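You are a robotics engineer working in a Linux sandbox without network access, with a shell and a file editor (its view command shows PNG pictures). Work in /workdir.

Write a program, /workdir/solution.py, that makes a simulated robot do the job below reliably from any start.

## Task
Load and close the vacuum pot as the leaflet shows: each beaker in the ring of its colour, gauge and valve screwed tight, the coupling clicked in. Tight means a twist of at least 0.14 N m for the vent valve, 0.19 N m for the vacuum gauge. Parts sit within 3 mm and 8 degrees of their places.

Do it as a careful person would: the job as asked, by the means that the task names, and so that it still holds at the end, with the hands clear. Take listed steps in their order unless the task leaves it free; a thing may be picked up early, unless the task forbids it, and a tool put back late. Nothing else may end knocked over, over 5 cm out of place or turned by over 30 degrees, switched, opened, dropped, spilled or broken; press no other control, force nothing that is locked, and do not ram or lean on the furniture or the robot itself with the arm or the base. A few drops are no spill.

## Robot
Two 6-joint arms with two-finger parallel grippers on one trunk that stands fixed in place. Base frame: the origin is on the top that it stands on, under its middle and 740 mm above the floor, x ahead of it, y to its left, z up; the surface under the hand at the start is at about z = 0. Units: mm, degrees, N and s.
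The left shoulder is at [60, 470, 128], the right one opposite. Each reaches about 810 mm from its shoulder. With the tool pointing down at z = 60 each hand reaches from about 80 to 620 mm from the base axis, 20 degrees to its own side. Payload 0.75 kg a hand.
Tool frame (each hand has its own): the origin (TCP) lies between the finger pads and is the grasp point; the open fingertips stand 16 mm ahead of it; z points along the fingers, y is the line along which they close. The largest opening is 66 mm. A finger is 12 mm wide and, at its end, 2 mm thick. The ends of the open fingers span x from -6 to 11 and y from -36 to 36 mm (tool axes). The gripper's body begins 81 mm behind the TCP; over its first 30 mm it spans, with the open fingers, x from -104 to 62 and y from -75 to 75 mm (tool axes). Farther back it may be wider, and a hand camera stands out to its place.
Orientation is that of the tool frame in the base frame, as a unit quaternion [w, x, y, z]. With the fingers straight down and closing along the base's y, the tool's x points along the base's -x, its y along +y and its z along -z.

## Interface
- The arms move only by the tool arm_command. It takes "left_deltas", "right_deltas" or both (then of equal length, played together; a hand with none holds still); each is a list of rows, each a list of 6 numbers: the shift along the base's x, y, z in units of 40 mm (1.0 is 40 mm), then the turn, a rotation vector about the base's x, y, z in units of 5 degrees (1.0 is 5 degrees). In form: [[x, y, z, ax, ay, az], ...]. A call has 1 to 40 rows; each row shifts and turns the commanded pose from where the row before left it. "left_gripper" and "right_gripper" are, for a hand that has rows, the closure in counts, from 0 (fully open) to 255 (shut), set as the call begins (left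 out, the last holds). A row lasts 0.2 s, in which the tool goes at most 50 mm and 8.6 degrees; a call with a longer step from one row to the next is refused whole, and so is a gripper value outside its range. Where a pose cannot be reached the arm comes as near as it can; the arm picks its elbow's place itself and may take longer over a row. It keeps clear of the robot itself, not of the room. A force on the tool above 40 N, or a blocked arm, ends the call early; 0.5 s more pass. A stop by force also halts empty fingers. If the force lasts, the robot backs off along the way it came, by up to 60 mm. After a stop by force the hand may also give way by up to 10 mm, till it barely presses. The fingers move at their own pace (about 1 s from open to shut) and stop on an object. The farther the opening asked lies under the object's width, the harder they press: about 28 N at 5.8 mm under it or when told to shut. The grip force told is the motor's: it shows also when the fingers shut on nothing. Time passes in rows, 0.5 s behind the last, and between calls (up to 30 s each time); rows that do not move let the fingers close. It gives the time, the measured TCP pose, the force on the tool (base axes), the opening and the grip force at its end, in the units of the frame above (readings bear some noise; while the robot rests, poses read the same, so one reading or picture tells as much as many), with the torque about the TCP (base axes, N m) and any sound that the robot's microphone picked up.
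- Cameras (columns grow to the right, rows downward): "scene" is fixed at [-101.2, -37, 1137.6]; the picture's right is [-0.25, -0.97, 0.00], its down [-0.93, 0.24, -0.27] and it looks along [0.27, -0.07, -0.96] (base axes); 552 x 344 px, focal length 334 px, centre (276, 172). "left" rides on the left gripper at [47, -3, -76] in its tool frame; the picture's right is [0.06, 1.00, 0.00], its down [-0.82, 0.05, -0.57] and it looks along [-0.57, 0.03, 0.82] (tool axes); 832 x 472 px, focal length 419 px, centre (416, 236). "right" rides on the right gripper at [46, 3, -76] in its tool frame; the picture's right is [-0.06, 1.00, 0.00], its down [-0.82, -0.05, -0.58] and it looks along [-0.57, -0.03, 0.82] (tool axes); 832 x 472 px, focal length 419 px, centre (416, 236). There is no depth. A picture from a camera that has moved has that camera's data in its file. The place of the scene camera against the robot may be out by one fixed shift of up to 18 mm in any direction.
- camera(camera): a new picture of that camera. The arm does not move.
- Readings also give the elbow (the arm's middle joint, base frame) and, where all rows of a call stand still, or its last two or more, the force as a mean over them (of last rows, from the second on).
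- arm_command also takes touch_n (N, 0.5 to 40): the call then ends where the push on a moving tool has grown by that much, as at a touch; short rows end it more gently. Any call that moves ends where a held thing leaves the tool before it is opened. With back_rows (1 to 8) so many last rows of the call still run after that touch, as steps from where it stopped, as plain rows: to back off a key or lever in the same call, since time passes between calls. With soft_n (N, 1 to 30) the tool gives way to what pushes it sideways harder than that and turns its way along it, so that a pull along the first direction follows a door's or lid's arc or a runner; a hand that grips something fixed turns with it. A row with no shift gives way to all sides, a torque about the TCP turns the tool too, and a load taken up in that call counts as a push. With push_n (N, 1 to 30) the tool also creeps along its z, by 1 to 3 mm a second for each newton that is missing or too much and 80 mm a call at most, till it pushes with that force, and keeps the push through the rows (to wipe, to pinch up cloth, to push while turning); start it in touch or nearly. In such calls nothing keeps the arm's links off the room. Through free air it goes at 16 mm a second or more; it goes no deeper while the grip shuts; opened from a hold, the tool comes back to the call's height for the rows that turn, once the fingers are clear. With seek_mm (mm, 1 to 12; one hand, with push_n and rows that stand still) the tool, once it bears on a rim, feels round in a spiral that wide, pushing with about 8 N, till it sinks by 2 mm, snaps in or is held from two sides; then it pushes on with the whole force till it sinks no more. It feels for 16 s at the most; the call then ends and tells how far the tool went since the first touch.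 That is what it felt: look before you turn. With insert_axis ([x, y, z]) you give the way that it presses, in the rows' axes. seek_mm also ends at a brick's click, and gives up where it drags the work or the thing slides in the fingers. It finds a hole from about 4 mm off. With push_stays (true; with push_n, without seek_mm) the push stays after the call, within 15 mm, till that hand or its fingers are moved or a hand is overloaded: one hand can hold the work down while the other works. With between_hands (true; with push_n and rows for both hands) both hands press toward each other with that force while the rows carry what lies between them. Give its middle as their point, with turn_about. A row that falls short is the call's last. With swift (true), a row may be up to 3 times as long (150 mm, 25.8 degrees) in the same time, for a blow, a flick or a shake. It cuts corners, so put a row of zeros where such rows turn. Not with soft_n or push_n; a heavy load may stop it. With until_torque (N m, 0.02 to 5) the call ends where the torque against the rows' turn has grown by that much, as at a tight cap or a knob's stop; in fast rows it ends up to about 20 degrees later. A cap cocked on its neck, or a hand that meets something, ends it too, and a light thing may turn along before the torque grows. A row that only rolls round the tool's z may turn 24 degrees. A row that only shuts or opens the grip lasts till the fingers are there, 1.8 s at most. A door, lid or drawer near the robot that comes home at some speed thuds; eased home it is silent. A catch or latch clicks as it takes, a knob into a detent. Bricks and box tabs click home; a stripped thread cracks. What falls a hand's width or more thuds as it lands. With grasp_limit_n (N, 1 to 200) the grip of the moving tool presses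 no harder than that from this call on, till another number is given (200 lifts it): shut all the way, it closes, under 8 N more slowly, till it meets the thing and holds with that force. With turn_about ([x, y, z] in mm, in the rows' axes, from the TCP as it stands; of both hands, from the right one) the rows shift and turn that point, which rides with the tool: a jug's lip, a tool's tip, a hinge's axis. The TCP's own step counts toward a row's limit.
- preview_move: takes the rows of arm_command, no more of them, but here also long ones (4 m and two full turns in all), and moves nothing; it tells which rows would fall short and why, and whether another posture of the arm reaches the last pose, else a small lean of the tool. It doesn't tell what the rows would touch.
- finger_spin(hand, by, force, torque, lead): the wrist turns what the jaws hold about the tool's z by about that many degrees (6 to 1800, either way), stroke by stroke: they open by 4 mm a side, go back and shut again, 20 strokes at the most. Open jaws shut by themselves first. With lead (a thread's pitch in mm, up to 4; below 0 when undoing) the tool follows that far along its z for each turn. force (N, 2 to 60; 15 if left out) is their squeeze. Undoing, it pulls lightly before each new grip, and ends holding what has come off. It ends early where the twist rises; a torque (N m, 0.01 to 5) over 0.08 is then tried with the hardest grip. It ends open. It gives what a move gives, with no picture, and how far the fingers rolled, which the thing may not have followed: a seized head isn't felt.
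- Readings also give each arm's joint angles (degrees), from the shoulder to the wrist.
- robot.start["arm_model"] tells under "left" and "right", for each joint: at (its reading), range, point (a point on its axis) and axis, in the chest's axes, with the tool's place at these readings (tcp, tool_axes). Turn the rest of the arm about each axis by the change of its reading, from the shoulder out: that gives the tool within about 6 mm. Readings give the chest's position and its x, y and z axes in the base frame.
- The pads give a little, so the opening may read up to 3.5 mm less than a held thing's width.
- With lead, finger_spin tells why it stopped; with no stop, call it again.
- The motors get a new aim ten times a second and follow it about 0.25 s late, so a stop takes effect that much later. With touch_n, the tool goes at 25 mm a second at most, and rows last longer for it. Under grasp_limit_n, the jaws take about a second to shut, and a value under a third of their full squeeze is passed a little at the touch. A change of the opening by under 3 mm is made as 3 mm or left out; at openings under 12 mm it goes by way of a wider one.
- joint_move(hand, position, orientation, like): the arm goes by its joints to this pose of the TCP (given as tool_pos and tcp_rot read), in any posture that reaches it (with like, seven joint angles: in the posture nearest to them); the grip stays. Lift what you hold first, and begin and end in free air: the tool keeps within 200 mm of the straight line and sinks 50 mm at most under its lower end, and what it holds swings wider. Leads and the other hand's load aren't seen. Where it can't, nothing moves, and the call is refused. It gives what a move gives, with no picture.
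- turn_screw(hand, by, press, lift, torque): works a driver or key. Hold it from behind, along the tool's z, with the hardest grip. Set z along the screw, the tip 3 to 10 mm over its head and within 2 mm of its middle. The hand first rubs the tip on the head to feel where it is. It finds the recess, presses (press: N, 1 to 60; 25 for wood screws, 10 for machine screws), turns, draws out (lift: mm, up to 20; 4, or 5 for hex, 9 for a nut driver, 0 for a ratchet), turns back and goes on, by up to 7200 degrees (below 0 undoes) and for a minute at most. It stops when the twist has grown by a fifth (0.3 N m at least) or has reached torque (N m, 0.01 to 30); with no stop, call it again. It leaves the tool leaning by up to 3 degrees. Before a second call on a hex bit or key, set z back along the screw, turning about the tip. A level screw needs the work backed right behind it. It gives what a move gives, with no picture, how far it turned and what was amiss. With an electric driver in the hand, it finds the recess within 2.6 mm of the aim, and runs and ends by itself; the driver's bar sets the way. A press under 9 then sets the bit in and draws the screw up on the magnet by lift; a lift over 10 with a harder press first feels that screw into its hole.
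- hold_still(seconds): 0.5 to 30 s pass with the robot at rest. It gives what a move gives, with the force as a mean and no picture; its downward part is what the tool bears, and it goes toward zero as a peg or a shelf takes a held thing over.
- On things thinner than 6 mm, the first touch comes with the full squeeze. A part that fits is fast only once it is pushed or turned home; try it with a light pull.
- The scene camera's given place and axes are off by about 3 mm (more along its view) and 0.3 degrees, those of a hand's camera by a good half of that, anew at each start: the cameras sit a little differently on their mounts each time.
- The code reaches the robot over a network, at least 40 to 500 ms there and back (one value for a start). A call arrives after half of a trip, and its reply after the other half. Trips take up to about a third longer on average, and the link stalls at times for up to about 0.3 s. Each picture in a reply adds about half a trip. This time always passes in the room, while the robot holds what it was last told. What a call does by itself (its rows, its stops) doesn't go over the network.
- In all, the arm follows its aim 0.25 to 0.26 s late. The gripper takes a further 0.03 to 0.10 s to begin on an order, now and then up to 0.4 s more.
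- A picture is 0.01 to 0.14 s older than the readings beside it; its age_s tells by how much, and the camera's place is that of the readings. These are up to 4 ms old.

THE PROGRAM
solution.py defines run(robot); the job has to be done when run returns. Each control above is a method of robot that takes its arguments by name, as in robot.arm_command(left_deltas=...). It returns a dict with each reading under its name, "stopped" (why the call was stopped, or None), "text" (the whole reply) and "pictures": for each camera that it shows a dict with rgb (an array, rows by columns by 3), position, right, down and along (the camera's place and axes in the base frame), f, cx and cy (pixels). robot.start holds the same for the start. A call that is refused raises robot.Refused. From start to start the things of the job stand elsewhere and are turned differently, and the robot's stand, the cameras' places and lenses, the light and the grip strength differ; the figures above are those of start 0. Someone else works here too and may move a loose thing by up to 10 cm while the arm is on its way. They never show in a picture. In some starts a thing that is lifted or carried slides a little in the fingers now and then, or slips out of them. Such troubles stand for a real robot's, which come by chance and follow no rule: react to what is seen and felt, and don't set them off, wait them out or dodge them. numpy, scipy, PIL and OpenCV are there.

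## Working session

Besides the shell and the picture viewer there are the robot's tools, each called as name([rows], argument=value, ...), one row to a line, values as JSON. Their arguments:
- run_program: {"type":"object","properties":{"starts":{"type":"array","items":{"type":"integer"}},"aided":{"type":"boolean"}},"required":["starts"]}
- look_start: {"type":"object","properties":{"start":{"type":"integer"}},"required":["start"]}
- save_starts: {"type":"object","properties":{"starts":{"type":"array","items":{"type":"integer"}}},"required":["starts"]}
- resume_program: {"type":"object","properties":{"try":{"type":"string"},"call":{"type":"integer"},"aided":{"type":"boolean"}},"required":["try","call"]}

Start 0 reads:
clock: 0.0
left_tool_pos: [396.3, 469.9, 290.3]
left_tcp_rot: [-0.005, -0.002, 1.0, 0.002]
left_ft_force: [0.1, -0.8, -0.7]
left_ft_torque: [0.0, -0.04, -0.01]
left_gripper_width: 66.0
left_finger_force: 0.0
left_joint angles: [0.1, -2.8, 0.0, 81.4, -0.2, 102.1, 0.2]
left_elbow: [105.0, 470.1, 431.0]
right_tool_pos: [368.2, -386.4, 294.4]
right_tcp_rot: [-0.004, -0.002, 1.0, -0.001]
right_ft_force: [-0.2, -0.1, 0.5]
right_ft_torque: [-0.01, 0.02, -0.02]
right_gripper_width: 66.0
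right_finger_force: 0.2
right_joint angles: [15.2, -6.1, 0.0, 84.2, 0.0, 102.4, 14.9]
right_elbow: [86.9, -463.0, 433.1]
chest position: [-0.1, -0.1, 128.1]
chest axes: [[1.0, 0.0004, 0.0], [-0.0004, 1.0, 0.0], [0.0, 0.0, 1.0]]
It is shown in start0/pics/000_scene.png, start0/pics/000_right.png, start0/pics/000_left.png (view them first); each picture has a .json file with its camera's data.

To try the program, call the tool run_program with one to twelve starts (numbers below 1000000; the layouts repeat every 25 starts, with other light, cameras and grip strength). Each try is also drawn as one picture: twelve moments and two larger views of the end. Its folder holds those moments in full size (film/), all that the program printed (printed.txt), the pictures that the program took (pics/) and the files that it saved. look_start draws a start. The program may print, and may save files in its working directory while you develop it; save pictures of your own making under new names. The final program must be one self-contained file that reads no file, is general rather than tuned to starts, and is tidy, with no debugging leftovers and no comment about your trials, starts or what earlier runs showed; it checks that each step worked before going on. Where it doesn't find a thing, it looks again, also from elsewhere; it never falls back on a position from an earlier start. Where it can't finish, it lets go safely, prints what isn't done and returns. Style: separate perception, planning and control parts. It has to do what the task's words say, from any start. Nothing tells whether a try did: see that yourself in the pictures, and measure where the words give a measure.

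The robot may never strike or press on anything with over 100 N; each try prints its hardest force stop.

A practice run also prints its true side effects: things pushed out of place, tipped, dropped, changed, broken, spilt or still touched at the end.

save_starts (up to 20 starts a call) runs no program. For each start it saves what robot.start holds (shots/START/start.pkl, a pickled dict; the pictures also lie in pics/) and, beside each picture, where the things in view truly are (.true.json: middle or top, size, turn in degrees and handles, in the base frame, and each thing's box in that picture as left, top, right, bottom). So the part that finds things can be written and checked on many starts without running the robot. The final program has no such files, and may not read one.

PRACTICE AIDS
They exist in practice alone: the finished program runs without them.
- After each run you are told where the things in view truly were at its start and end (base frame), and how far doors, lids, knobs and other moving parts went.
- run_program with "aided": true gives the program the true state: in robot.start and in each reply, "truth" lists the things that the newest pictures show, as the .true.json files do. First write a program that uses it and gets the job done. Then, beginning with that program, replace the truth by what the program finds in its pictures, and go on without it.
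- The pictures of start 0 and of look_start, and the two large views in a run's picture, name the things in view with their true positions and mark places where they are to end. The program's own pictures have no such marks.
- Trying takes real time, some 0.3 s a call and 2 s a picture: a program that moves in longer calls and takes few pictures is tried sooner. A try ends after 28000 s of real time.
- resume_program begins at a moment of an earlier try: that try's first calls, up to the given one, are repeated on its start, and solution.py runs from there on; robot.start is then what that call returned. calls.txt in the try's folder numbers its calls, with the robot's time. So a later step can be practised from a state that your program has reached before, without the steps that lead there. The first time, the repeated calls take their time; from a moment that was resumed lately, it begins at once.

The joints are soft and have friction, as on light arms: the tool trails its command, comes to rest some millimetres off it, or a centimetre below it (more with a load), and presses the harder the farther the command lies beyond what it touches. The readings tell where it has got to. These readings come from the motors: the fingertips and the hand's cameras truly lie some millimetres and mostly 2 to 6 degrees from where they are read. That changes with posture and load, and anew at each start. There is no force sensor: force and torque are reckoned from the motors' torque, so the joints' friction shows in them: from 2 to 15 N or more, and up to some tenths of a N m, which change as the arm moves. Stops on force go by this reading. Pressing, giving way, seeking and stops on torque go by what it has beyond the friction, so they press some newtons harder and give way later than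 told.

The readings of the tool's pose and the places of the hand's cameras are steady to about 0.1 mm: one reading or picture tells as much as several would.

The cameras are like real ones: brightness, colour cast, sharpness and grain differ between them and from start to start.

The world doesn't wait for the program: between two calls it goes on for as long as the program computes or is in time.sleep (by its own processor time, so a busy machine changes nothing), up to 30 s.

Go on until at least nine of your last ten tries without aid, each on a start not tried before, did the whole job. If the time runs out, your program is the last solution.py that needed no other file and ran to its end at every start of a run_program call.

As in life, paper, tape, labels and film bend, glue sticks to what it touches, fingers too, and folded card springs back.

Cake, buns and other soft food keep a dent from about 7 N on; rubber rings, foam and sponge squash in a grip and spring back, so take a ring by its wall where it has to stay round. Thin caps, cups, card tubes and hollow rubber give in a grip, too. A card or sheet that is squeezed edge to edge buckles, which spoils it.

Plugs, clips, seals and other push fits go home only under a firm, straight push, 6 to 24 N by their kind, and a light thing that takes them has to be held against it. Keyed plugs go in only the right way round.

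```bash
cd /workdir; ls -laR . | head -50; cat start0/pics/*.json; nproc; free -g; python3 -c "import cv2, scipy, numpy; print(cv2.__version__, scipy.__version__, numpy.__version__)"
```

```text
.:
total 16
drwxr-xr-x  4 agent agent 4096 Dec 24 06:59 .
drwxr-xr-x 22 root  root  4096 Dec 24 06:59 ..
drwxr-xr-x  2 agent agent 4096 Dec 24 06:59 pics
drwxr-xr-x  3 agent agent 4096 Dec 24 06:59 start0

./pics:
total 8
drwxr-xr-x 2 agent agent 4096 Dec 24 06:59 .
drwxr-xr-x 4 agent agent 4096 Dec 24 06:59 ..

./start0:
total 12
drwxr-xr-x 3 agent agent 4096 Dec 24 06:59 .
drwxr-xr-x 4 agent agent 4096 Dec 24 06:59 ..
drwxr-xr-x 2 agent agent 4096 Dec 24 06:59 pics

./start0/pics:
total 1172
drwxr-xr-x 2 agent agent   4096 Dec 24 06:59 .
drwxr-xr-x 3 agent agent   4096 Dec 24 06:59 ..
-rw-r--r-- 1 agent agent    194 Jan  1  1970 000_left.json
-rw-r--r-- 1 agent agent 440396 Jan  1  1970 000_left.png
-rw-r--r-- 1 agent agent    196 Jan  1  1970 000_right.json
-rw-r--r-- 1 agent agent 444360 Jan  1  1970 000_right.png
-rw-r--r-- 1 agent agent    198 Jan  1  1970 000_scene.json
-rw-r--r-- 1 agent agent 288273 Jan  1  1970 000_scene.png
{"position": [350.6, 467.5, 366.5], "right": [-0.0635, 0.9979, 0.0037], "down": [0.8227, 0.0503, 0.5662], "along": [0.5649, 0.039, -0.8243], "f": 418.7, "cx": 416.0, "cy": 236.0, "age_s": 0.051}{"position": [322.2, -383.5, 371.5], "right": [0.0546, 0.9985, -0.0025], "down": [0.8218, -0.0435, 0.568], "along": [0.5671, -0.0331, -0.823], "f": 418.7, "cx": 416.0, "cy": 236.0, "age_s": 0.038}{"position": [-101.2, -37.0, 1137.6], "right": [-0.2484, -0.9687, 0.0], "down": [-0.9315, 0.2389, -0.2744], "along": [0.2658, -0.0682, -0.9616], "f": 333.9, "cx": 276.0, "cy": 172.0, "age_s": 0.066}2
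               total        used        free      shared  buff/cache   available
Mem:               3           0           3           0           0           3
Swap:              0           0           0
4.12.0 1.16.1 2.3.5
```

View /workdir/start0/pics/000_scene.png

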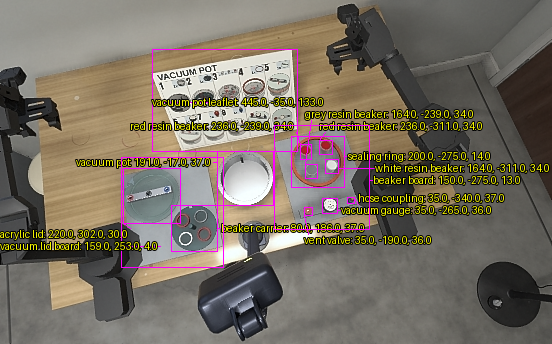

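View /workdir/start0/pics/000_right.png

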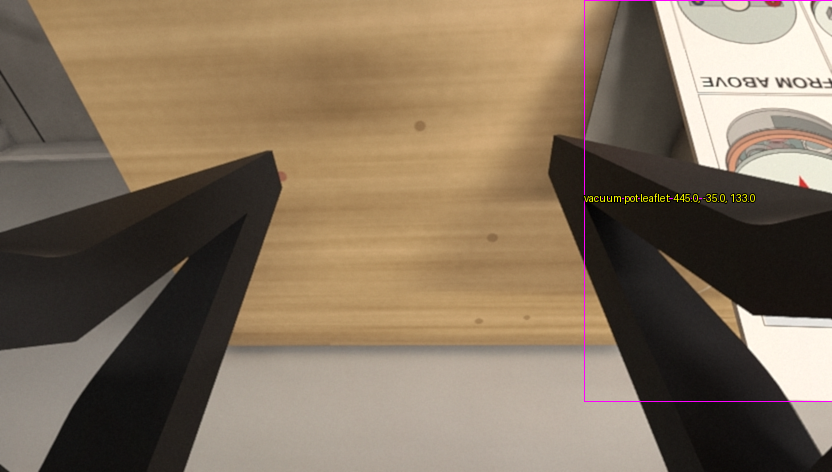

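View /workdir/start0/pics/000_left.png

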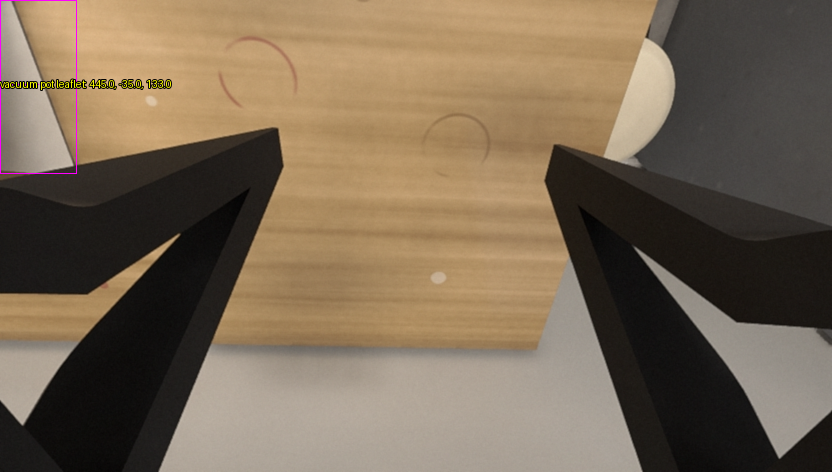

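save_starts(starts=[0,1,2,3,4,5,6,7,8,9,10,11,12])

```text
shots/0: start.pkl, pics/000_scene.true.json, pics/000_right.true.json, pics/000_left.true.json
shots/1: start.pkl, pics/000_scene.true.json, pics/000_right.true.json, pics/000_left.true.json
shots/2: start.pkl, pics/000_scene.true.json, pics/000_right.true.json, pics/000_left.true.json
shots/3: start.pkl, pics/000_scene.true.json, pics/000_right.true.json, pics/000_left.true.json
shots/4: start.pkl, pics/000_scene.true.json, pics/000_right.true.json, pics/000_left.true.json
shots/5: start.pkl, pics/000_scene.true.json, pics/000_right.true.json, pics/000_left.true.json
shots/6: start.pkl, pics/000_scene.true.json, pics/000_right.true.json, pics/000_left.true.json
shots/7: start.pkl, pics/000_scene.true.json, pics/000_right.true.json, pics/000_left.true.json
shots/8: start.pkl, pics/000_scene.true.json, pics/000_right.true.json, pics/000_left.true.json
shots/9: start.pkl, pics/000_scene.true.json, pics/000_right.true.json, pics/000_left.true.json
shots/10: start.pkl, pics/000_scene.true.json, pics/000_right.true.json, pics/000_left.true.json
shots/11: start.pkl, pics/000_scene.true.json, pics/000_right.true.json, pics/000_left.true.json
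shots/12: start.pkl, pics/000_scene.true.json, pics/000_right.true.json, pics/000_left.true.json
```

look_start(start=1)

```text
clock: 0.0
left_tool_pos: [395.5, 470.6, 204.6]
left_tcp_rot: [-0.005, 0.001, 1.0, -0.001]
left_ft_force: [-0.8, 0.1, 0.0]
left_ft_torque: [0.01, 0.02, -0.05]
left_gripper_width: 66.0
left_finger_force: 0.1
left_joint angles: [-0.1, -3.9, 0.0, 99.1, 0.1, 85.4, -0.2]
left_elbow: [98.9, 470.0, 431.0]
right_tool_pos: [258.5, -329.3, 342.9]
right_tcp_rot: [-0.003, -0.001, 1.0, -0.003]
right_ft_force: [0.0, 0.5, -0.4]
right_ft_torque: [0.04, -0.07, 0.01]
right_gripper_width: 66.0
right_finger_force: 0.1
right_joint angles: [35.3, -17.6, 0.0, 86.0, -0.1, 112.1, 35.2]
right_elbow: [32.2, -489.9, 432.0]
chest position: [-0.2, 0.1, 128.1]
chest axes: [[1.0, 0.0004, 0.0], [-0.0004, 1.0, 0.0], [0.0, 0.0, 1.0]]
pictures: runs/002_start1/pics/000_scene.png, runs/002_start1/pics/000_right.png, runs/002_start1/pics/000_left.png
```

save_starts(starts=[13,14,15,16,17,18,19,20,21,22,23,24])

```text
shots/13: start.pkl, pics/000_scene.true.json, pics/000_right.true.json, pics/000_left.true.json
shots/14: start.pkl, pics/000_scene.true.json, pics/000_right.true.json, pics/000_left.true.json
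shots/15: start.pkl, pics/000_scene.true.json, pics/000_right.true.json, pics/000_left.true.json
shots/16: start.pkl, pics/000_scene.true.json, pics/000_right.true.json, pics/000_left.true.json
shots/17: start.pkl, pics/000_scene.true.json, pics/000_right.true.json, pics/000_left.true.json
shots/18: start.pkl, pics/000_scene.true.json, pics/000_right.true.json, pics/000_left.true.json
shots/19: start.pkl, pics/000_scene.true.json, pics/000_right.true.json, pics/000_left.true.json
shots/20: start.pkl, pics/000_scene.true.json, pics/000_right.true.json, pics/000_left.true.json
shots/21: start.pkl, pics/000_scene.true.json, pics/000_right.true.json, pics/000_left.true.json
shots/22: start.pkl, pics/000_scene.true.json, pics/000_right.true.json, pics/000_left.true.json
shots/23: start.pkl, pics/000_scene.true.json, pics/000_right.true.json, pics/000_left.true.json
shots/24: start.pkl, pics/000_scene.true.json, pics/000_right.true.json, pics/000_left.true.json
```

```bash
cd /workdir; cat shots/0/pics/000_scene.true.json; echo; python3 -c "
import pickle
d=pickle.load(open('shots/0/start.pkl','rb'))
for k,v in d.items():
    if k=='pictures':
        for c,p in v.items(): print(c,{a:(b if a!='rgb' else b.shape) for a,b in p.items()})
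    else: print(k,v)
"
```

```text
{"time_s": 0.0, "things": [{"name": "vacuum pot", "centre": [191.0, -17.0, 37.0], "size": [186.0, 186.0, 74.0], "yaw": -93.0, "tilt": 0, "foot_top_z": [0.0, 74.0], "box": [217, 151, 273, 205]}, {"name": "beaker carrier", "centre": [80.0, 186.0, 37.0], "size": [151.0, 151.0, 58.0], "yaw": -91.0, "tilt": 0, "foot_top_z": [8.0, 66.0], "box": [171, 205, 217, 251]}, {"name": "red resin beaker", "centre": [236.0, -311.0, 34.0], "size": [36.0, 38.0, 52.0], "yaw": -90.0, "tilt": 0, "foot_top_z": [8.0, 60.0], "box": [319, 140, 332, 154]}, {"name": "red resin beaker", "centre": [236.0, -239.0, 34.0], "size": [36.0, 38.0, 52.0], "yaw": -90.0, "tilt": 0, "foot_top_z": [8.0, 60.0], "box": [300, 144, 311, 159]}, {"name": "grey resin beaker", "centre": [164.0, -239.0, 34.0], "size": [36.0, 38.0, 52.0], "yaw": -90.0, "tilt": 0, "foot_top_z": [8.0, 60.0], "box": [305, 164, 317, 178]}, {"name": "white resin beaker", "centre": [164.0, -311.0, 34.0], "size": [36.0, 38.0, 52.0], "yaw": -90.0, "tilt": 0, "foot_top_z": [8.0, 60.0], "box": [325, 159, 338, 173]}, {"name": "sealing ring", "centre": [200.0, -275.0, 14.0], "size": [184.0, 184.0, 12.0], "yaw": -90.0, "tilt": 0, "foot_top_z": [8.0, 20.0], "box": [291, 136, 344, 187]}, {"name": "acrylic lid", "centre": [220.0, 302.0, 30.0], "size": [186.0, 186.0, 44.0], "yaw": -91.0, "tilt": 0, "foot_top_z": [8.0, 52.0], "box": [123, 168, 180, 223]}, {"name": "vacuum gauge", "centre": [35.0, -265.0, 36.0], "size": [46.0, 46.0, 42.0], "yaw": -90.0, "tilt": 0, "foot_top_z": [15.0, 57.0], "box": [322, 198, 337, 213]}, {"name": "vent valve", "centre": [35.0, -190.0, 36.0], "size": [26.0, 26.0, 42.0], "yaw": -90.0, "tilt": 0, "foot_top_z": [15.0, 57.0], "box": [304, 207, 312, 215]}, {"name": "hose coupling", "centre": [35.0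, -340.0, 37.0], "size": [18.0, 18.0, 52.0], "yaw": -90.0, "tilt": 0, "foot_top_z": [11.0, 63.0], "box": [347, 197, 354, 203]}, {"name": "beaker board", "centre": [150.0, -275.0, 13.0], "size": [260.0, 320.0, 25.0], "yaw": -90.0, "tilt": 0, "foot_top_z": [0.0, 25.0], "box": [274, 125, 369, 229]}, {"name": "vacuum pot leaflet", "centre": [445.0, -35.0, 133.0], "size": [420.0, 193.0, 265.0], "yaw": -93.0, "tilt": 0, "foot_top_z": [0.0, 265.0], "box": [152, 49, 297, 151]}, {"name": "vacuum lid board", "centre": [159.0, 253.0, 4.0], "size": [300.0, 320.0, 8.0], "yaw": -91.0, "tilt": 0, "foot_top_z": [0.0, 8.0], "box": [121, 157, 223, 267]}]}
stopped None
text clock: 0.0
left_tool_pos: [396.3, 469.9, 290.3]
left_tcp_rot: [-0.005, -0.002, 1.0, 0.002]
left_ft_force: [0.1, -0.8, -0.7]
left_ft_torque: [0.0, -0.04, -0.01]
left_gripper_width: 66.0
left_finger_force: 0.0
left_joint angles: [0.1, -2.8, 0.0, 81.4, -0.2, 102.1, 0.2]
left_elbow: [105.0, 470.1, 431.0]
right_tool_pos: [368.2, -386.4, 294.4]
right_tcp_rot: [-0.004, -0.002, 1.0, -0.001]
right_ft_force: [-0.2, -0.1, 0.5]
right_ft_torque: [-0.01, 0.02, -0.02]
right_gripper_width: 66.0
right_finger_force: 0.2
right_joint angles: [15.2, -6.1, 0.0, 84.2, 0.0, 102.4, 14.9]
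right_elbow: [86.9, -463.0, 433.1]
chest position: [-0.1, -0.1, 128.1]
chest axes: [[1.0, 0.0004, 0.0], [-0.0004, 1.0, 0.0], [0.0, 0.0, 1.0]]
clock 0.0
left_tool_pos [396.3, 469.9, 290.3]
left_tcp_rot [-0.005, -0.002, 1.0, 0.002]
left_ft_force [0.1, -0.8, -0.7]
left_ft_torque [0.0, -0.04, -0.01]
left_gripper_width 66.0
left_finger_force 0.0
left_joint angles [0.1, -2.8, 0.0, 81.4, -0.2, 102.1, 0.2]
left_elbow [105.0, 470.1, 431.0]
right_tool_pos [368.2, -386.4, 294.4]
right_tcp_rot [-0.004, -0.002, 1.0, -0.001]
right_ft_force [-0.2, -0.1, 0.5]
right_ft_torque [-0.01, 0.02, -0.02]
right_gripper_width 66.0
right_finger_force 0.2
right_joint angles [15.2, -6.1, 0.0, 84.2, 0.0, 102.4, 14.9]
right_elbow [86.9, -463.0, 433.1]
chest position [-0.1, -0.1, 128.1]
chest axes [[1.0, 0.0004, 0.0], [-0.0004, 1.0, 0.0], [0.0, 0.0, 1.0]]
scene {'position': array([-101.2,  -37. , 1137.6]), 'right': array([-0.2484, -0.9687,  0.    ]), 'down': array([-0.9315,  0.2389, -0.2744]), 'along': array([ 0.2658, -0.0682, -0.9616]), 'f': 333.9, 'cx': 276.0, 'cy': 172.0, 'age_s': 0.066, 'rgb': (344, 552, 3)}
right {'position': array([ 322.2, -383.5,  371.5]), 'right': array([ 0.0546,  0.9985, -0.0025]), 'down': array([ 0.8218, -0.0435,  0.568 ]), 'along': array([ 0.5671, -0.0331, -0.823 ]), 'f': 418.7, 'cx': 416.0, 'cy': 236.0, 'age_s': 0.038, 'rgb': (472, 832, 3)}
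left {'position': array([350.6, 467.5, 366.5]), 'right': array([-0.0635,  0.9979,  0.0037]), 'down': array([0.8227, 0.0503, 0.5662]), 'along': array([ 0.5649,  0.039 , -0.8243]), 'f': 418.7, 'cx': 416.0, 'cy': 236.0, 'age_s': 0.051, 'rgb': (472, 832, 3)}
arm_model {'left': {'at': [0.13, -2.82, 0.0, 81.4, -0.15, 102.07, 0.2], 'range': [[-175.0, 175.0], [-104.0, 70.0], [0.0, 0.0], [2.0, 178.0], [-175.0, 175.0], [-105.0, 126.0], [-175.0, 175.0]], 'point': [[60.0, 470.0, -48.0], [60.0, 470.0, 0.0], [60.0, 470.0, 0.0], [104.7, 469.9, 302.6], [300.8, 469.4, 342.2], [398.8, 469.2, 362.0], [397.6, 469.5, 257.2]], 'axis': [[0.0, 0.0, -1.0], [0.0023, 1.0, 0.0], [0.0, 0.0, 0.0], [0.0023, 1.0, 0.0], [-0.9802, 0.0023, -0.1979], [0.0018, 1.0, 0.0026], [0.0114, -0.0026, 0.9999]], 'slides': [False, False, False, False, False, False, False], 'tcp': [396.6, 469.7, 162.3], 'tool_axes': [[-0.9999, -0.0025, 0.0106], [-0.0025, 1.0, 0.0027], [-0.0106, 0.0026, -0.9999]]}, 'right': {'at': [15.16, -6.05, 0.0, 84.22, 0.01, 102.37, 14.9], 'range': [[-175.0, 175.0], [-104.0, 70.0], [0.0, 0.0], [2.0, 178.0], [-175.0, 175.0], [-105.0, 126.0], [-175.0, 175.0]], 'point': [[60.0, -470.0, -48.0], [60.0, -470.0, 0.0], [60.0, -470.0, 0.0], [86.6, -462.8, 304.6], [275.6, -411.6, 345.7], [370.0, -386.0, 366.2], [369.1, -386.2, 261.4]], 'axis': [[0.0, 0.0, 1.0], [-0.2615, 0.9652, 0.0], [0.0, 0.0, 0.0], [-0.2615, 0.9652, 0.0], [0.9447, 0.2559, 0.2051], [-0.2615, 0.9652, 0.0001], [-0.0091, -0.0024, -1.0]], 'slides': [False, False, False, False, False, False, False], 'tcp': [368.3, -386.5, 166.4], 'tool_axes': [[-1.0, -0.0037, 0.0083], [-0.0037, 1.0, -0.0023], [-0.0083, -0.0024, -1.0]]}}
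```

View /workdir/runs/002_start1/pics/000_scene.png

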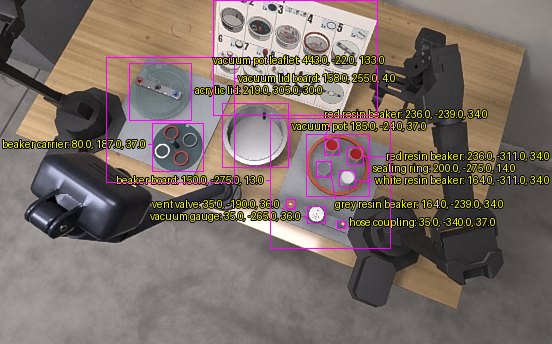

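```bash
cd /workdir; python3 -c "
import json,pickle
import numpy as np
from PIL import Image
ims=[]
for s in range(25):
    t=json.load(open(f'shots/{s}/pics/000_scene.true.json'))
    d=pickle.load(open(f'shots/{s}/start.pkl','rb'))
    print(s, d['left_tool_pos'], d['right_tool_pos'], d['chest position'], d['pictures']['scene']['position'], d['pictures']['scene']['f'], d['pictures']['left']['f'], d['pictures']['scene']['rgb'].shape, d['pictures']['left']['rgb'].shape)
    print('    ', '; '.join(f\"{x['name'].replace('resin ','').replace('vacuum ','')} {int(x['centre'][0])},{int(x['centre'][1])},{int(x['yaw'])}\" for x in t['things']))
    ims.append(d['pictures']['scene']['rgb'])
for k in range(3):
    sel=ims[k*9:(k+1)*9]
    while len(sel)<9: sel.append(np.zeros_like(ims[0]))
    Image.fromarray(np.vstack([np.hstack(sel[i*3:i*3+3]) for i in range(3)])).save(f'pics/m{k}.png')
"
```

```text
0 [396.3, 469.9, 290.3] [368.2, -386.4, 294.4] [-0.1, -0.1, 128.1] [-101.2  -37.  1137.6] 333.9 418.7 (344, 552, 3) (472, 832, 3)
     pot 191,-17,-93; beaker carrier 80,186,-91; red beaker 236,-311,-90; red beaker 236,-239,-90; grey beaker 164,-239,-90; white beaker 164,-311,-90; sealing ring 200,-275,-90; acrylic lid 220,302,-91; gauge 35,-265,-90; vent valve 35,-190,-90; hose coupling 35,-340,-90; beaker board 150,-275,-90; pot leaflet 445,-35,-93; lid board 159,253,-91
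1 [395.5, 470.6, 204.6] [258.5, -329.3, 342.9] [-0.2, 0.1, 128.1] [-126.4 -211.3 1079.7] 369.0 418.7 (344, 552, 3) (472, 832, 3)
     pot 185,-24,-87; beaker carrier 80,187,-90; red beaker 236,-311,-90; red beaker 236,-239,-90; grey beaker 164,-239,-90; white beaker 164,-311,-90; sealing ring 200,-275,-90; acrylic lid 219,305,-90; gauge 35,-265,-90; vent valve 35,-190,-90; hose coupling 35,-340,-90; beaker board 150,-275,-90; lid board 158,255,-90; pot leaflet 443,-22,-88
2 [395.5, 469.4, 204.8] [259.5, -397.9, 314.0] [0.1, -0.1, 127.9] [-206.9   16.  1111.7] 437.3 418.7 (344, 552, 3) (472, 832, 3)
     pot 183,-24,-90; beaker carrier 68,172,-90; red beaker 233,-311,-90; red beaker 234,-239,-90; grey beaker 162,-239,-90; white beaker 161,-311,-90; sealing ring 198,-275,-90; acrylic lid 205,291,-90; gauge 33,-264,-90; vent valve 33,-189,-90; hose coupling 32,-339,-90; beaker board 148,-274,-90; lid board 145,240,-90
3 [395.9, 470.8, 247.2] [316.5, -490.5, 252.0] [-0.1, 0.1, 128.0] [-137.4  192.8 1147.6] 444.6 418.7 (344, 552, 3) (472, 832, 3)
     pot 219,-10,-88; beaker carrier 67,190,-90; red beaker 236,-311,-90; red beaker 236,-239,-90; grey beaker 164,-239,-90; white beaker 164,-311,-90; sealing ring 200,-275,-90; acrylic lid 206,308,-90; gauge 35,-265,-90; vent valve 35,-190,-90; hose coupling 35,-340,-90; beaker board 150,-275,-90; lid board 145,258,-90
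4 [395.7, 470.9, 204.5] [334.3, -379.6, 319.5] [0.0, 0.1, 127.9] [-178.1 -219.7 1068.5] 312.1 418.7 (344, 552, 3) (472, 832, 3)
     pot 180,-20,-90; beaker carrier 62,187,-91; red beaker 240,-299,-89; red beaker 239,-227,-89; grey beaker 167,-229,-89; white beaker 168,-301,-89; sealing ring 203,-264,-89; acrylic lid 202,302,-91; gauge 38,-256,-89; vent valve 37,-181,-89; hose coupling 39,-331,-89; beaker board 153,-265,-89; lid board 141,253,-91; pot leaflet 444,-50,-89
5 [396.5, 470.5, 291.9] [297.3, -413.1, 297.3] [0.0, -0.0, 127.9] [-181.  -152.8 1110.8] 320.5 418.7 (344, 552, 3) (472, 832, 3)
     pot 211,-21,-90; beaker carrier 65,177,-87; red beaker 248,-302,-90; red beaker 247,-230,-90; grey beaker 175,-231,-90; white beaker 176,-303,-90; sealing ring 211,-267,-90; acrylic lid 197,302,-87; gauge 46,-258,-90; vent valve 46,-183,-90; hose coupling 47,-333,-90; beaker board 161,-267,-90; lid board 139,249,-87; pot leaflet 437,-44,-90
6 [396.2, 470.4, 204.7] [276.3, -314.6, 341.8] [-0.1, 0.1, 128.0] [-319.  -655.4  678.6] 446.4 418.7 (344, 552, 3) (472, 832, 3)
     pot 184,-25,-92; beaker carrier 74,184,-92; red beaker 236,-311,-90; red beaker 236,-239,-90; grey beaker 164,-239,-90; white beaker 164,-311,-90; sealing ring 200,-275,-90; acrylic lid 217,296,-92; gauge 35,-265,-90; vent valve 35,-190,-90; hose coupling 35,-340,-90; beaker board 150,-275,-90; lid board 155,248,-92; pot leaflet 439,-14,-89
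7 [396.5, 470.3, 267.7] [304.5, -433.2, 273.0] [0.1, -0.1, 127.9] [-109.5   46.  1152.1] 328.5 418.7 (344, 552, 3) (472, 832, 3)
     pot 218,-19,-83; beaker carrier 72,187,-90; red beaker 236,-311,-90; red beaker 236,-239,-90; grey beaker 164,-239,-90; white beaker 164,-311,-90; sealing ring 200,-275,-90; acrylic lid 210,305,-90; gauge 35,-265,-90; vent valve 35,-190,-90; hose coupling 35,-340,-90; beaker board 150,-275,-90; lid board 150,255,-90
8 [395.7, 470.9, 203.9] [285.2, -306.4, 311.3] [0.0, -0.0, 128.1] [-189.9 -182.  1062.7] 317.5 418.7 (344, 552, 3) (472, 832, 3)
     pot 208,-9,-88; beaker carrier 72,187,-90; red beaker 240,-299,-89; red beaker 239,-227,-89; grey beaker 167,-228,-89; white beaker 168,-300,-89; sealing ring 203,-263,-89; acrylic lid 210,305,-90; gauge 38,-256,-89; vent valve 37,-181,-89; hose coupling 39,-331,-89; beaker board 153,-264,-89; lid board 150,255,-90; pot leaflet 441,-20,-89
9 [396.7, 469.6, 277.1] [328.5, -467.4, 281.9] [-0.0, -0.2, 128.1] [-277.    40.7 1484. ] 472.6 418.7 (344, 552, 3) (472, 832, 3)
     pot 180,-20,-90; beaker carrier 72,187,-90; red beaker 245,-312,-90; red beaker 245,-240,-90; grey beaker 173,-240,-90; white beaker 173,-312,-90; sealing ring 209,-276,-90; acrylic lid 210,305,-90; gauge 44,-267,-90; vent valve 44,-192,-90; hose coupling 45,-342,-90; beaker board 159,-276,-90; lid board 150,255,-90
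10 [396.1, 469.9, 249.3] [281.6, -373.0, 253.6] [-0.1, -0.1, 128.0] [-138.4  142.6 1116.1] 445.9 418.7 (344, 552, 3) (472, 832, 3)
     pot 208,-25,-87; beaker carrier 65,174,-91; red beaker 236,-311,-90; red beaker 236,-239,-90; grey beaker 164,-239,-90; white beaker 164,-311,-90; sealing ring 200,-275,-90; acrylic lid 205,290,-91; gauge 35,-265,-90; vent valve 35,-190,-90; hose coupling 35,-340,-90; beaker board 150,-275,-90; lid board 144,241,-91
11 [395.7, 470.5, 204.2] [263.4, -392.0, 341.6] [-0.0, 0.1, 128.2] [-114.5  167.1 1118.9] 439.5 418.7 (344, 552, 3) (472, 832, 3)
     pot 199,-25,-92; beaker carrier 71,186,-94; red beaker 247,-305,-90; red beaker 247,-233,-90; grey beaker 175,-233,-90; white beaker 175,-305,-90; sealing ring 211,-269,-90; acrylic lid 216,294,-94; gauge 46,-260,-90; vent valve 46,-185,-90; hose coupling 46,-335,-90; beaker board 161,-269,-90; lid board 153,249,-94
12 [395.9, 470.7, 204.8] [273.2, -399.5, 318.5] [0.1, -0.1, 128.0] [-139.7  164.3 1118.9] 438.5 418.7 (344, 552, 3) (472, 832, 3)
     pot 180,-20,-90; beaker carrier 72,187,-90; red beaker 236,-311,-90; red beaker 236,-239,-90; grey beaker 164,-239,-90; white beaker 164,-311,-90; sealing ring 200,-275,-90; acrylic lid 210,305,-90; gauge 35,-265,-90; vent valve 35,-190,-90; hose coupling 35,-340,-90; beaker board 150,-275,-90; lid board 150,255,-90
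13 [396.1, 469.8, 277.8] [372.9, -435.7, 282.3] [-0.1, 0.0, 127.9] [-171.7   90.9 1139.6] 425.0 418.7 (344, 552, 3) (472, 832, 3)
     pot 202,-32,-88; beaker carrier 70,166,-88; red beaker 236,-311,-90; red beaker 236,-239,-90; grey beaker 164,-239,-90; white beaker 164,-311,-90; sealing ring 200,-275,-90; acrylic lid 203,289,-88; gauge 35,-265,-90; vent valve 35,-190,-90; hose coupling 35,-340,-90; beaker board 150,-275,-90; lid board 145,237,-88
14 [395.4, 470.8, 204.2] [301.4, -325.9, 340.5] [0.1, 0.1, 127.9] [-103.6  317.2 1083.1] 455.0 418.7 (344, 552, 3) (472, 832, 3)
     pot 180,-20,-90; beaker carrier 65,185,-89; red beaker 236,-311,-90; red beaker 236,-239,-90; grey beaker 164,-239,-90; white beaker 164,-311,-90; sealing ring 200,-275,-90; acrylic lid 201,306,-89; gauge 35,-265,-90; vent valve 35,-190,-90; hose coupling 35,-340,-90; beaker board 150,-275,-90; lid board 142,255,-89; pot leaflet 442,-44,-95
15 [396.7, 470.5, 272.8] [257.6, -393.3, 277.4] [-0.1, 0.1, 127.8] [-105.6 -283.4 1081.3] 292.0 418.7 (344, 552, 3) (472, 832, 3)
     pot 180,-20,-90; beaker carrier 80,183,-88; red beaker 236,-311,-90; red beaker 236,-239,-90; grey beaker 164,-239,-90; white beaker 164,-311,-90; sealing ring 200,-275,-90; acrylic lid 214,307,-88; gauge 35,-265,-90; vent valve 35,-190,-90; beaker board 150,-275,-90; lid board 156,255,-88
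16 [396.2, 469.9, 265.4] [289.1, -370.5, 270.4] [0.1, -0.0, 128.2] [-153.3   37.2 1117.6] 451.6 418.7 (344, 552, 3) (472, 832, 3)
     pot 218,-9,-91; beaker carrier 72,187,-90; red beaker 236,-311,-90; red beaker 236,-239,-90; grey beaker 164,-239,-90; white beaker 164,-311,-90; sealing ring 200,-275,-90; acrylic lid 210,305,-90; gauge 35,-265,-90; vent valve 35,-190,-90; hose coupling 35,-340,-90; beaker board 150,-275,-90; lid board 150,255,-90; pot leaflet 444,-19,-94
17 [397.1, 470.2, 284.6] [384.6, -417.9, 289.1] [0.2, 0.2, 128.1] [-291.5  726.4 1250.3] 472.6 418.7 (344, 552, 3) (472, 832, 3)
     pot 201,-14,-92; beaker carrier 72,187,-90; red beaker 244,-299,-88; red beaker 242,-227,-88; grey beaker 170,-230,-88; white beaker 172,-302,-88; sealing ring 207,-264,-88; acrylic lid 210,305,-90; gauge 42,-260,-88; vent valve 39,-185,-88; hose coupling 44,-335,-88; beaker board 157,-266,-88; lid board 150,255,-90
18 [396.8, 469.6, 289.3] [318.9, -416.8, 293.5] [-0.1, 0.1, 128.1] [-154.9 -248.8 1101.8] 294.9 418.7 (344, 552, 3) (472, 832, 3)
     pot 186,-18,-94; beaker carrier 73,187,-90; red beaker 236,-311,-90; red beaker 236,-239,-90; grey beaker 164,-239,-90; white beaker 164,-311,-90; sealing ring 200,-275,-90; acrylic lid 211,305,-90; gauge 35,-265,-90; vent valve 35,-190,-90; beaker board 150,-275,-90; lid board 151,255,-90
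19 [396.8, 469.5, 294.7] [333.5, -375.4, 299.4] [0.1, -0.0, 128.0] [-245.1  591.2  915.9] 415.6 418.7 (344, 552, 3) (472, 832, 3)
     pot 190,-32,-92; beaker carrier 68,184,-91; red beaker 236,-311,-90; red beaker 236,-239,-90; grey beaker 164,-239,-90; white beaker 164,-311,-90; sealing ring 200,-275,-90; acrylic lid 208,300,-91; gauge 35,-265,-90; vent valve 35,-190,-90; hose coupling 35,-340,-90; beaker board 150,-275,-90; pot leaflet 429,-40,-92; lid board 147,251,-91
20 [395.5, 470.0, 204.1] [286.1, -305.7, 309.9] [0.1, 0.0, 127.9] [-180.1 -145.7 1082.6] 324.2 418.7 (344, 552, 3) (472, 832, 3)
     pot 216,-26,-86; beaker carrier 80,175,-87; red beaker 236,-311,-90; red beaker 236,-239,-90; grey beaker 164,-239,-90; white beaker 164,-311,-90; sealing ring 200,-275,-90; acrylic lid 212,300,-87; gauge 35,-265,-90; vent valve 35,-190,-90; hose coupling 35,-340,-90; beaker board 150,-275,-90; lid board 155,247,-87; pot leaflet 440,-20,-90
21 [395.7, 469.6, 204.4] [336.8, -400.8, 331.7] [0.2, 0.1, 128.0] [-139.8  -85.7 1121.1] 350.9 418.7 (344, 552, 3) (472, 832, 3)
     pot 183,-20,-92; beaker carrier 67,179,-90; red beaker 236,-311,-90; red beaker 236,-239,-90; grey beaker 164,-239,-90; white beaker 164,-311,-90; sealing ring 200,-275,-90; acrylic lid 205,296,-90; gauge 35,-265,-90; vent valve 35,-190,-90; hose coupling 35,-340,-90; lid board 145,247,-90; beaker board 150,-275,-90
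22 [396.7, 469.7, 285.2] [326.3, -412.8, 289.9] [-0.2, -0.0, 128.1] [-382.4 -172.2 1416.3] 472.6 418.7 (344, 552, 3) (472, 832, 3)
     pot 188,-18,-92; beaker carrier 76,188,-91; red beaker 236,-311,-90; red beaker 236,-239,-90; grey beaker 164,-239,-90; white beaker 164,-311,-90; sealing ring 200,-275,-90; acrylic lid 215,304,-91; gauge 35,-265,-90; vent valve 35,-190,-90; hose coupling 35,-340,-90; beaker board 150,-275,-90; lid board 155,255,-91
23 [396.4, 469.6, 278.2] [296.8, -357.4, 283.2] [0.2, 0.0, 128.1] [-268.2  -32.9 1447. ] 472.6 418.7 (344, 552, 3) (472, 832, 3)
     pot 201,-20,-84; beaker carrier 72,187,-90; red beaker 236,-311,-90; red beaker 236,-239,-90; grey beaker 164,-239,-90; white beaker 164,-311,-90; sealing ring 200,-275,-90; acrylic lid 210,305,-90; gauge 35,-265,-90; vent valve 35,-190,-90; hose coupling 35,-340,-90; beaker board 150,-275,-90; lid board 150,255,-90
24 [395.8, 469.5, 204.0] [346.5, -387.9, 315.7] [0.2, -0.3, 128.1] [-120.7 -103.3 1116.6] 335.9 418.7 (344, 552, 3) (472, 832, 3)
     pot 221,-25,-96; beaker carrier 72,187,-90; red beaker 236,-311,-90; red beaker 236,-239,-90; grey beaker 164,-239,-90; white beaker 164,-311,-90; sealing ring 200,-275,-90; acrylic lid 210,305,-90; gauge 35,-265,-90; vent valve 35,-190,-90; hose coupling 35,-340,-90; lid board 150,255,-90; beaker board 150,-275,-90; pot leaflet 440,-20,-90
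```

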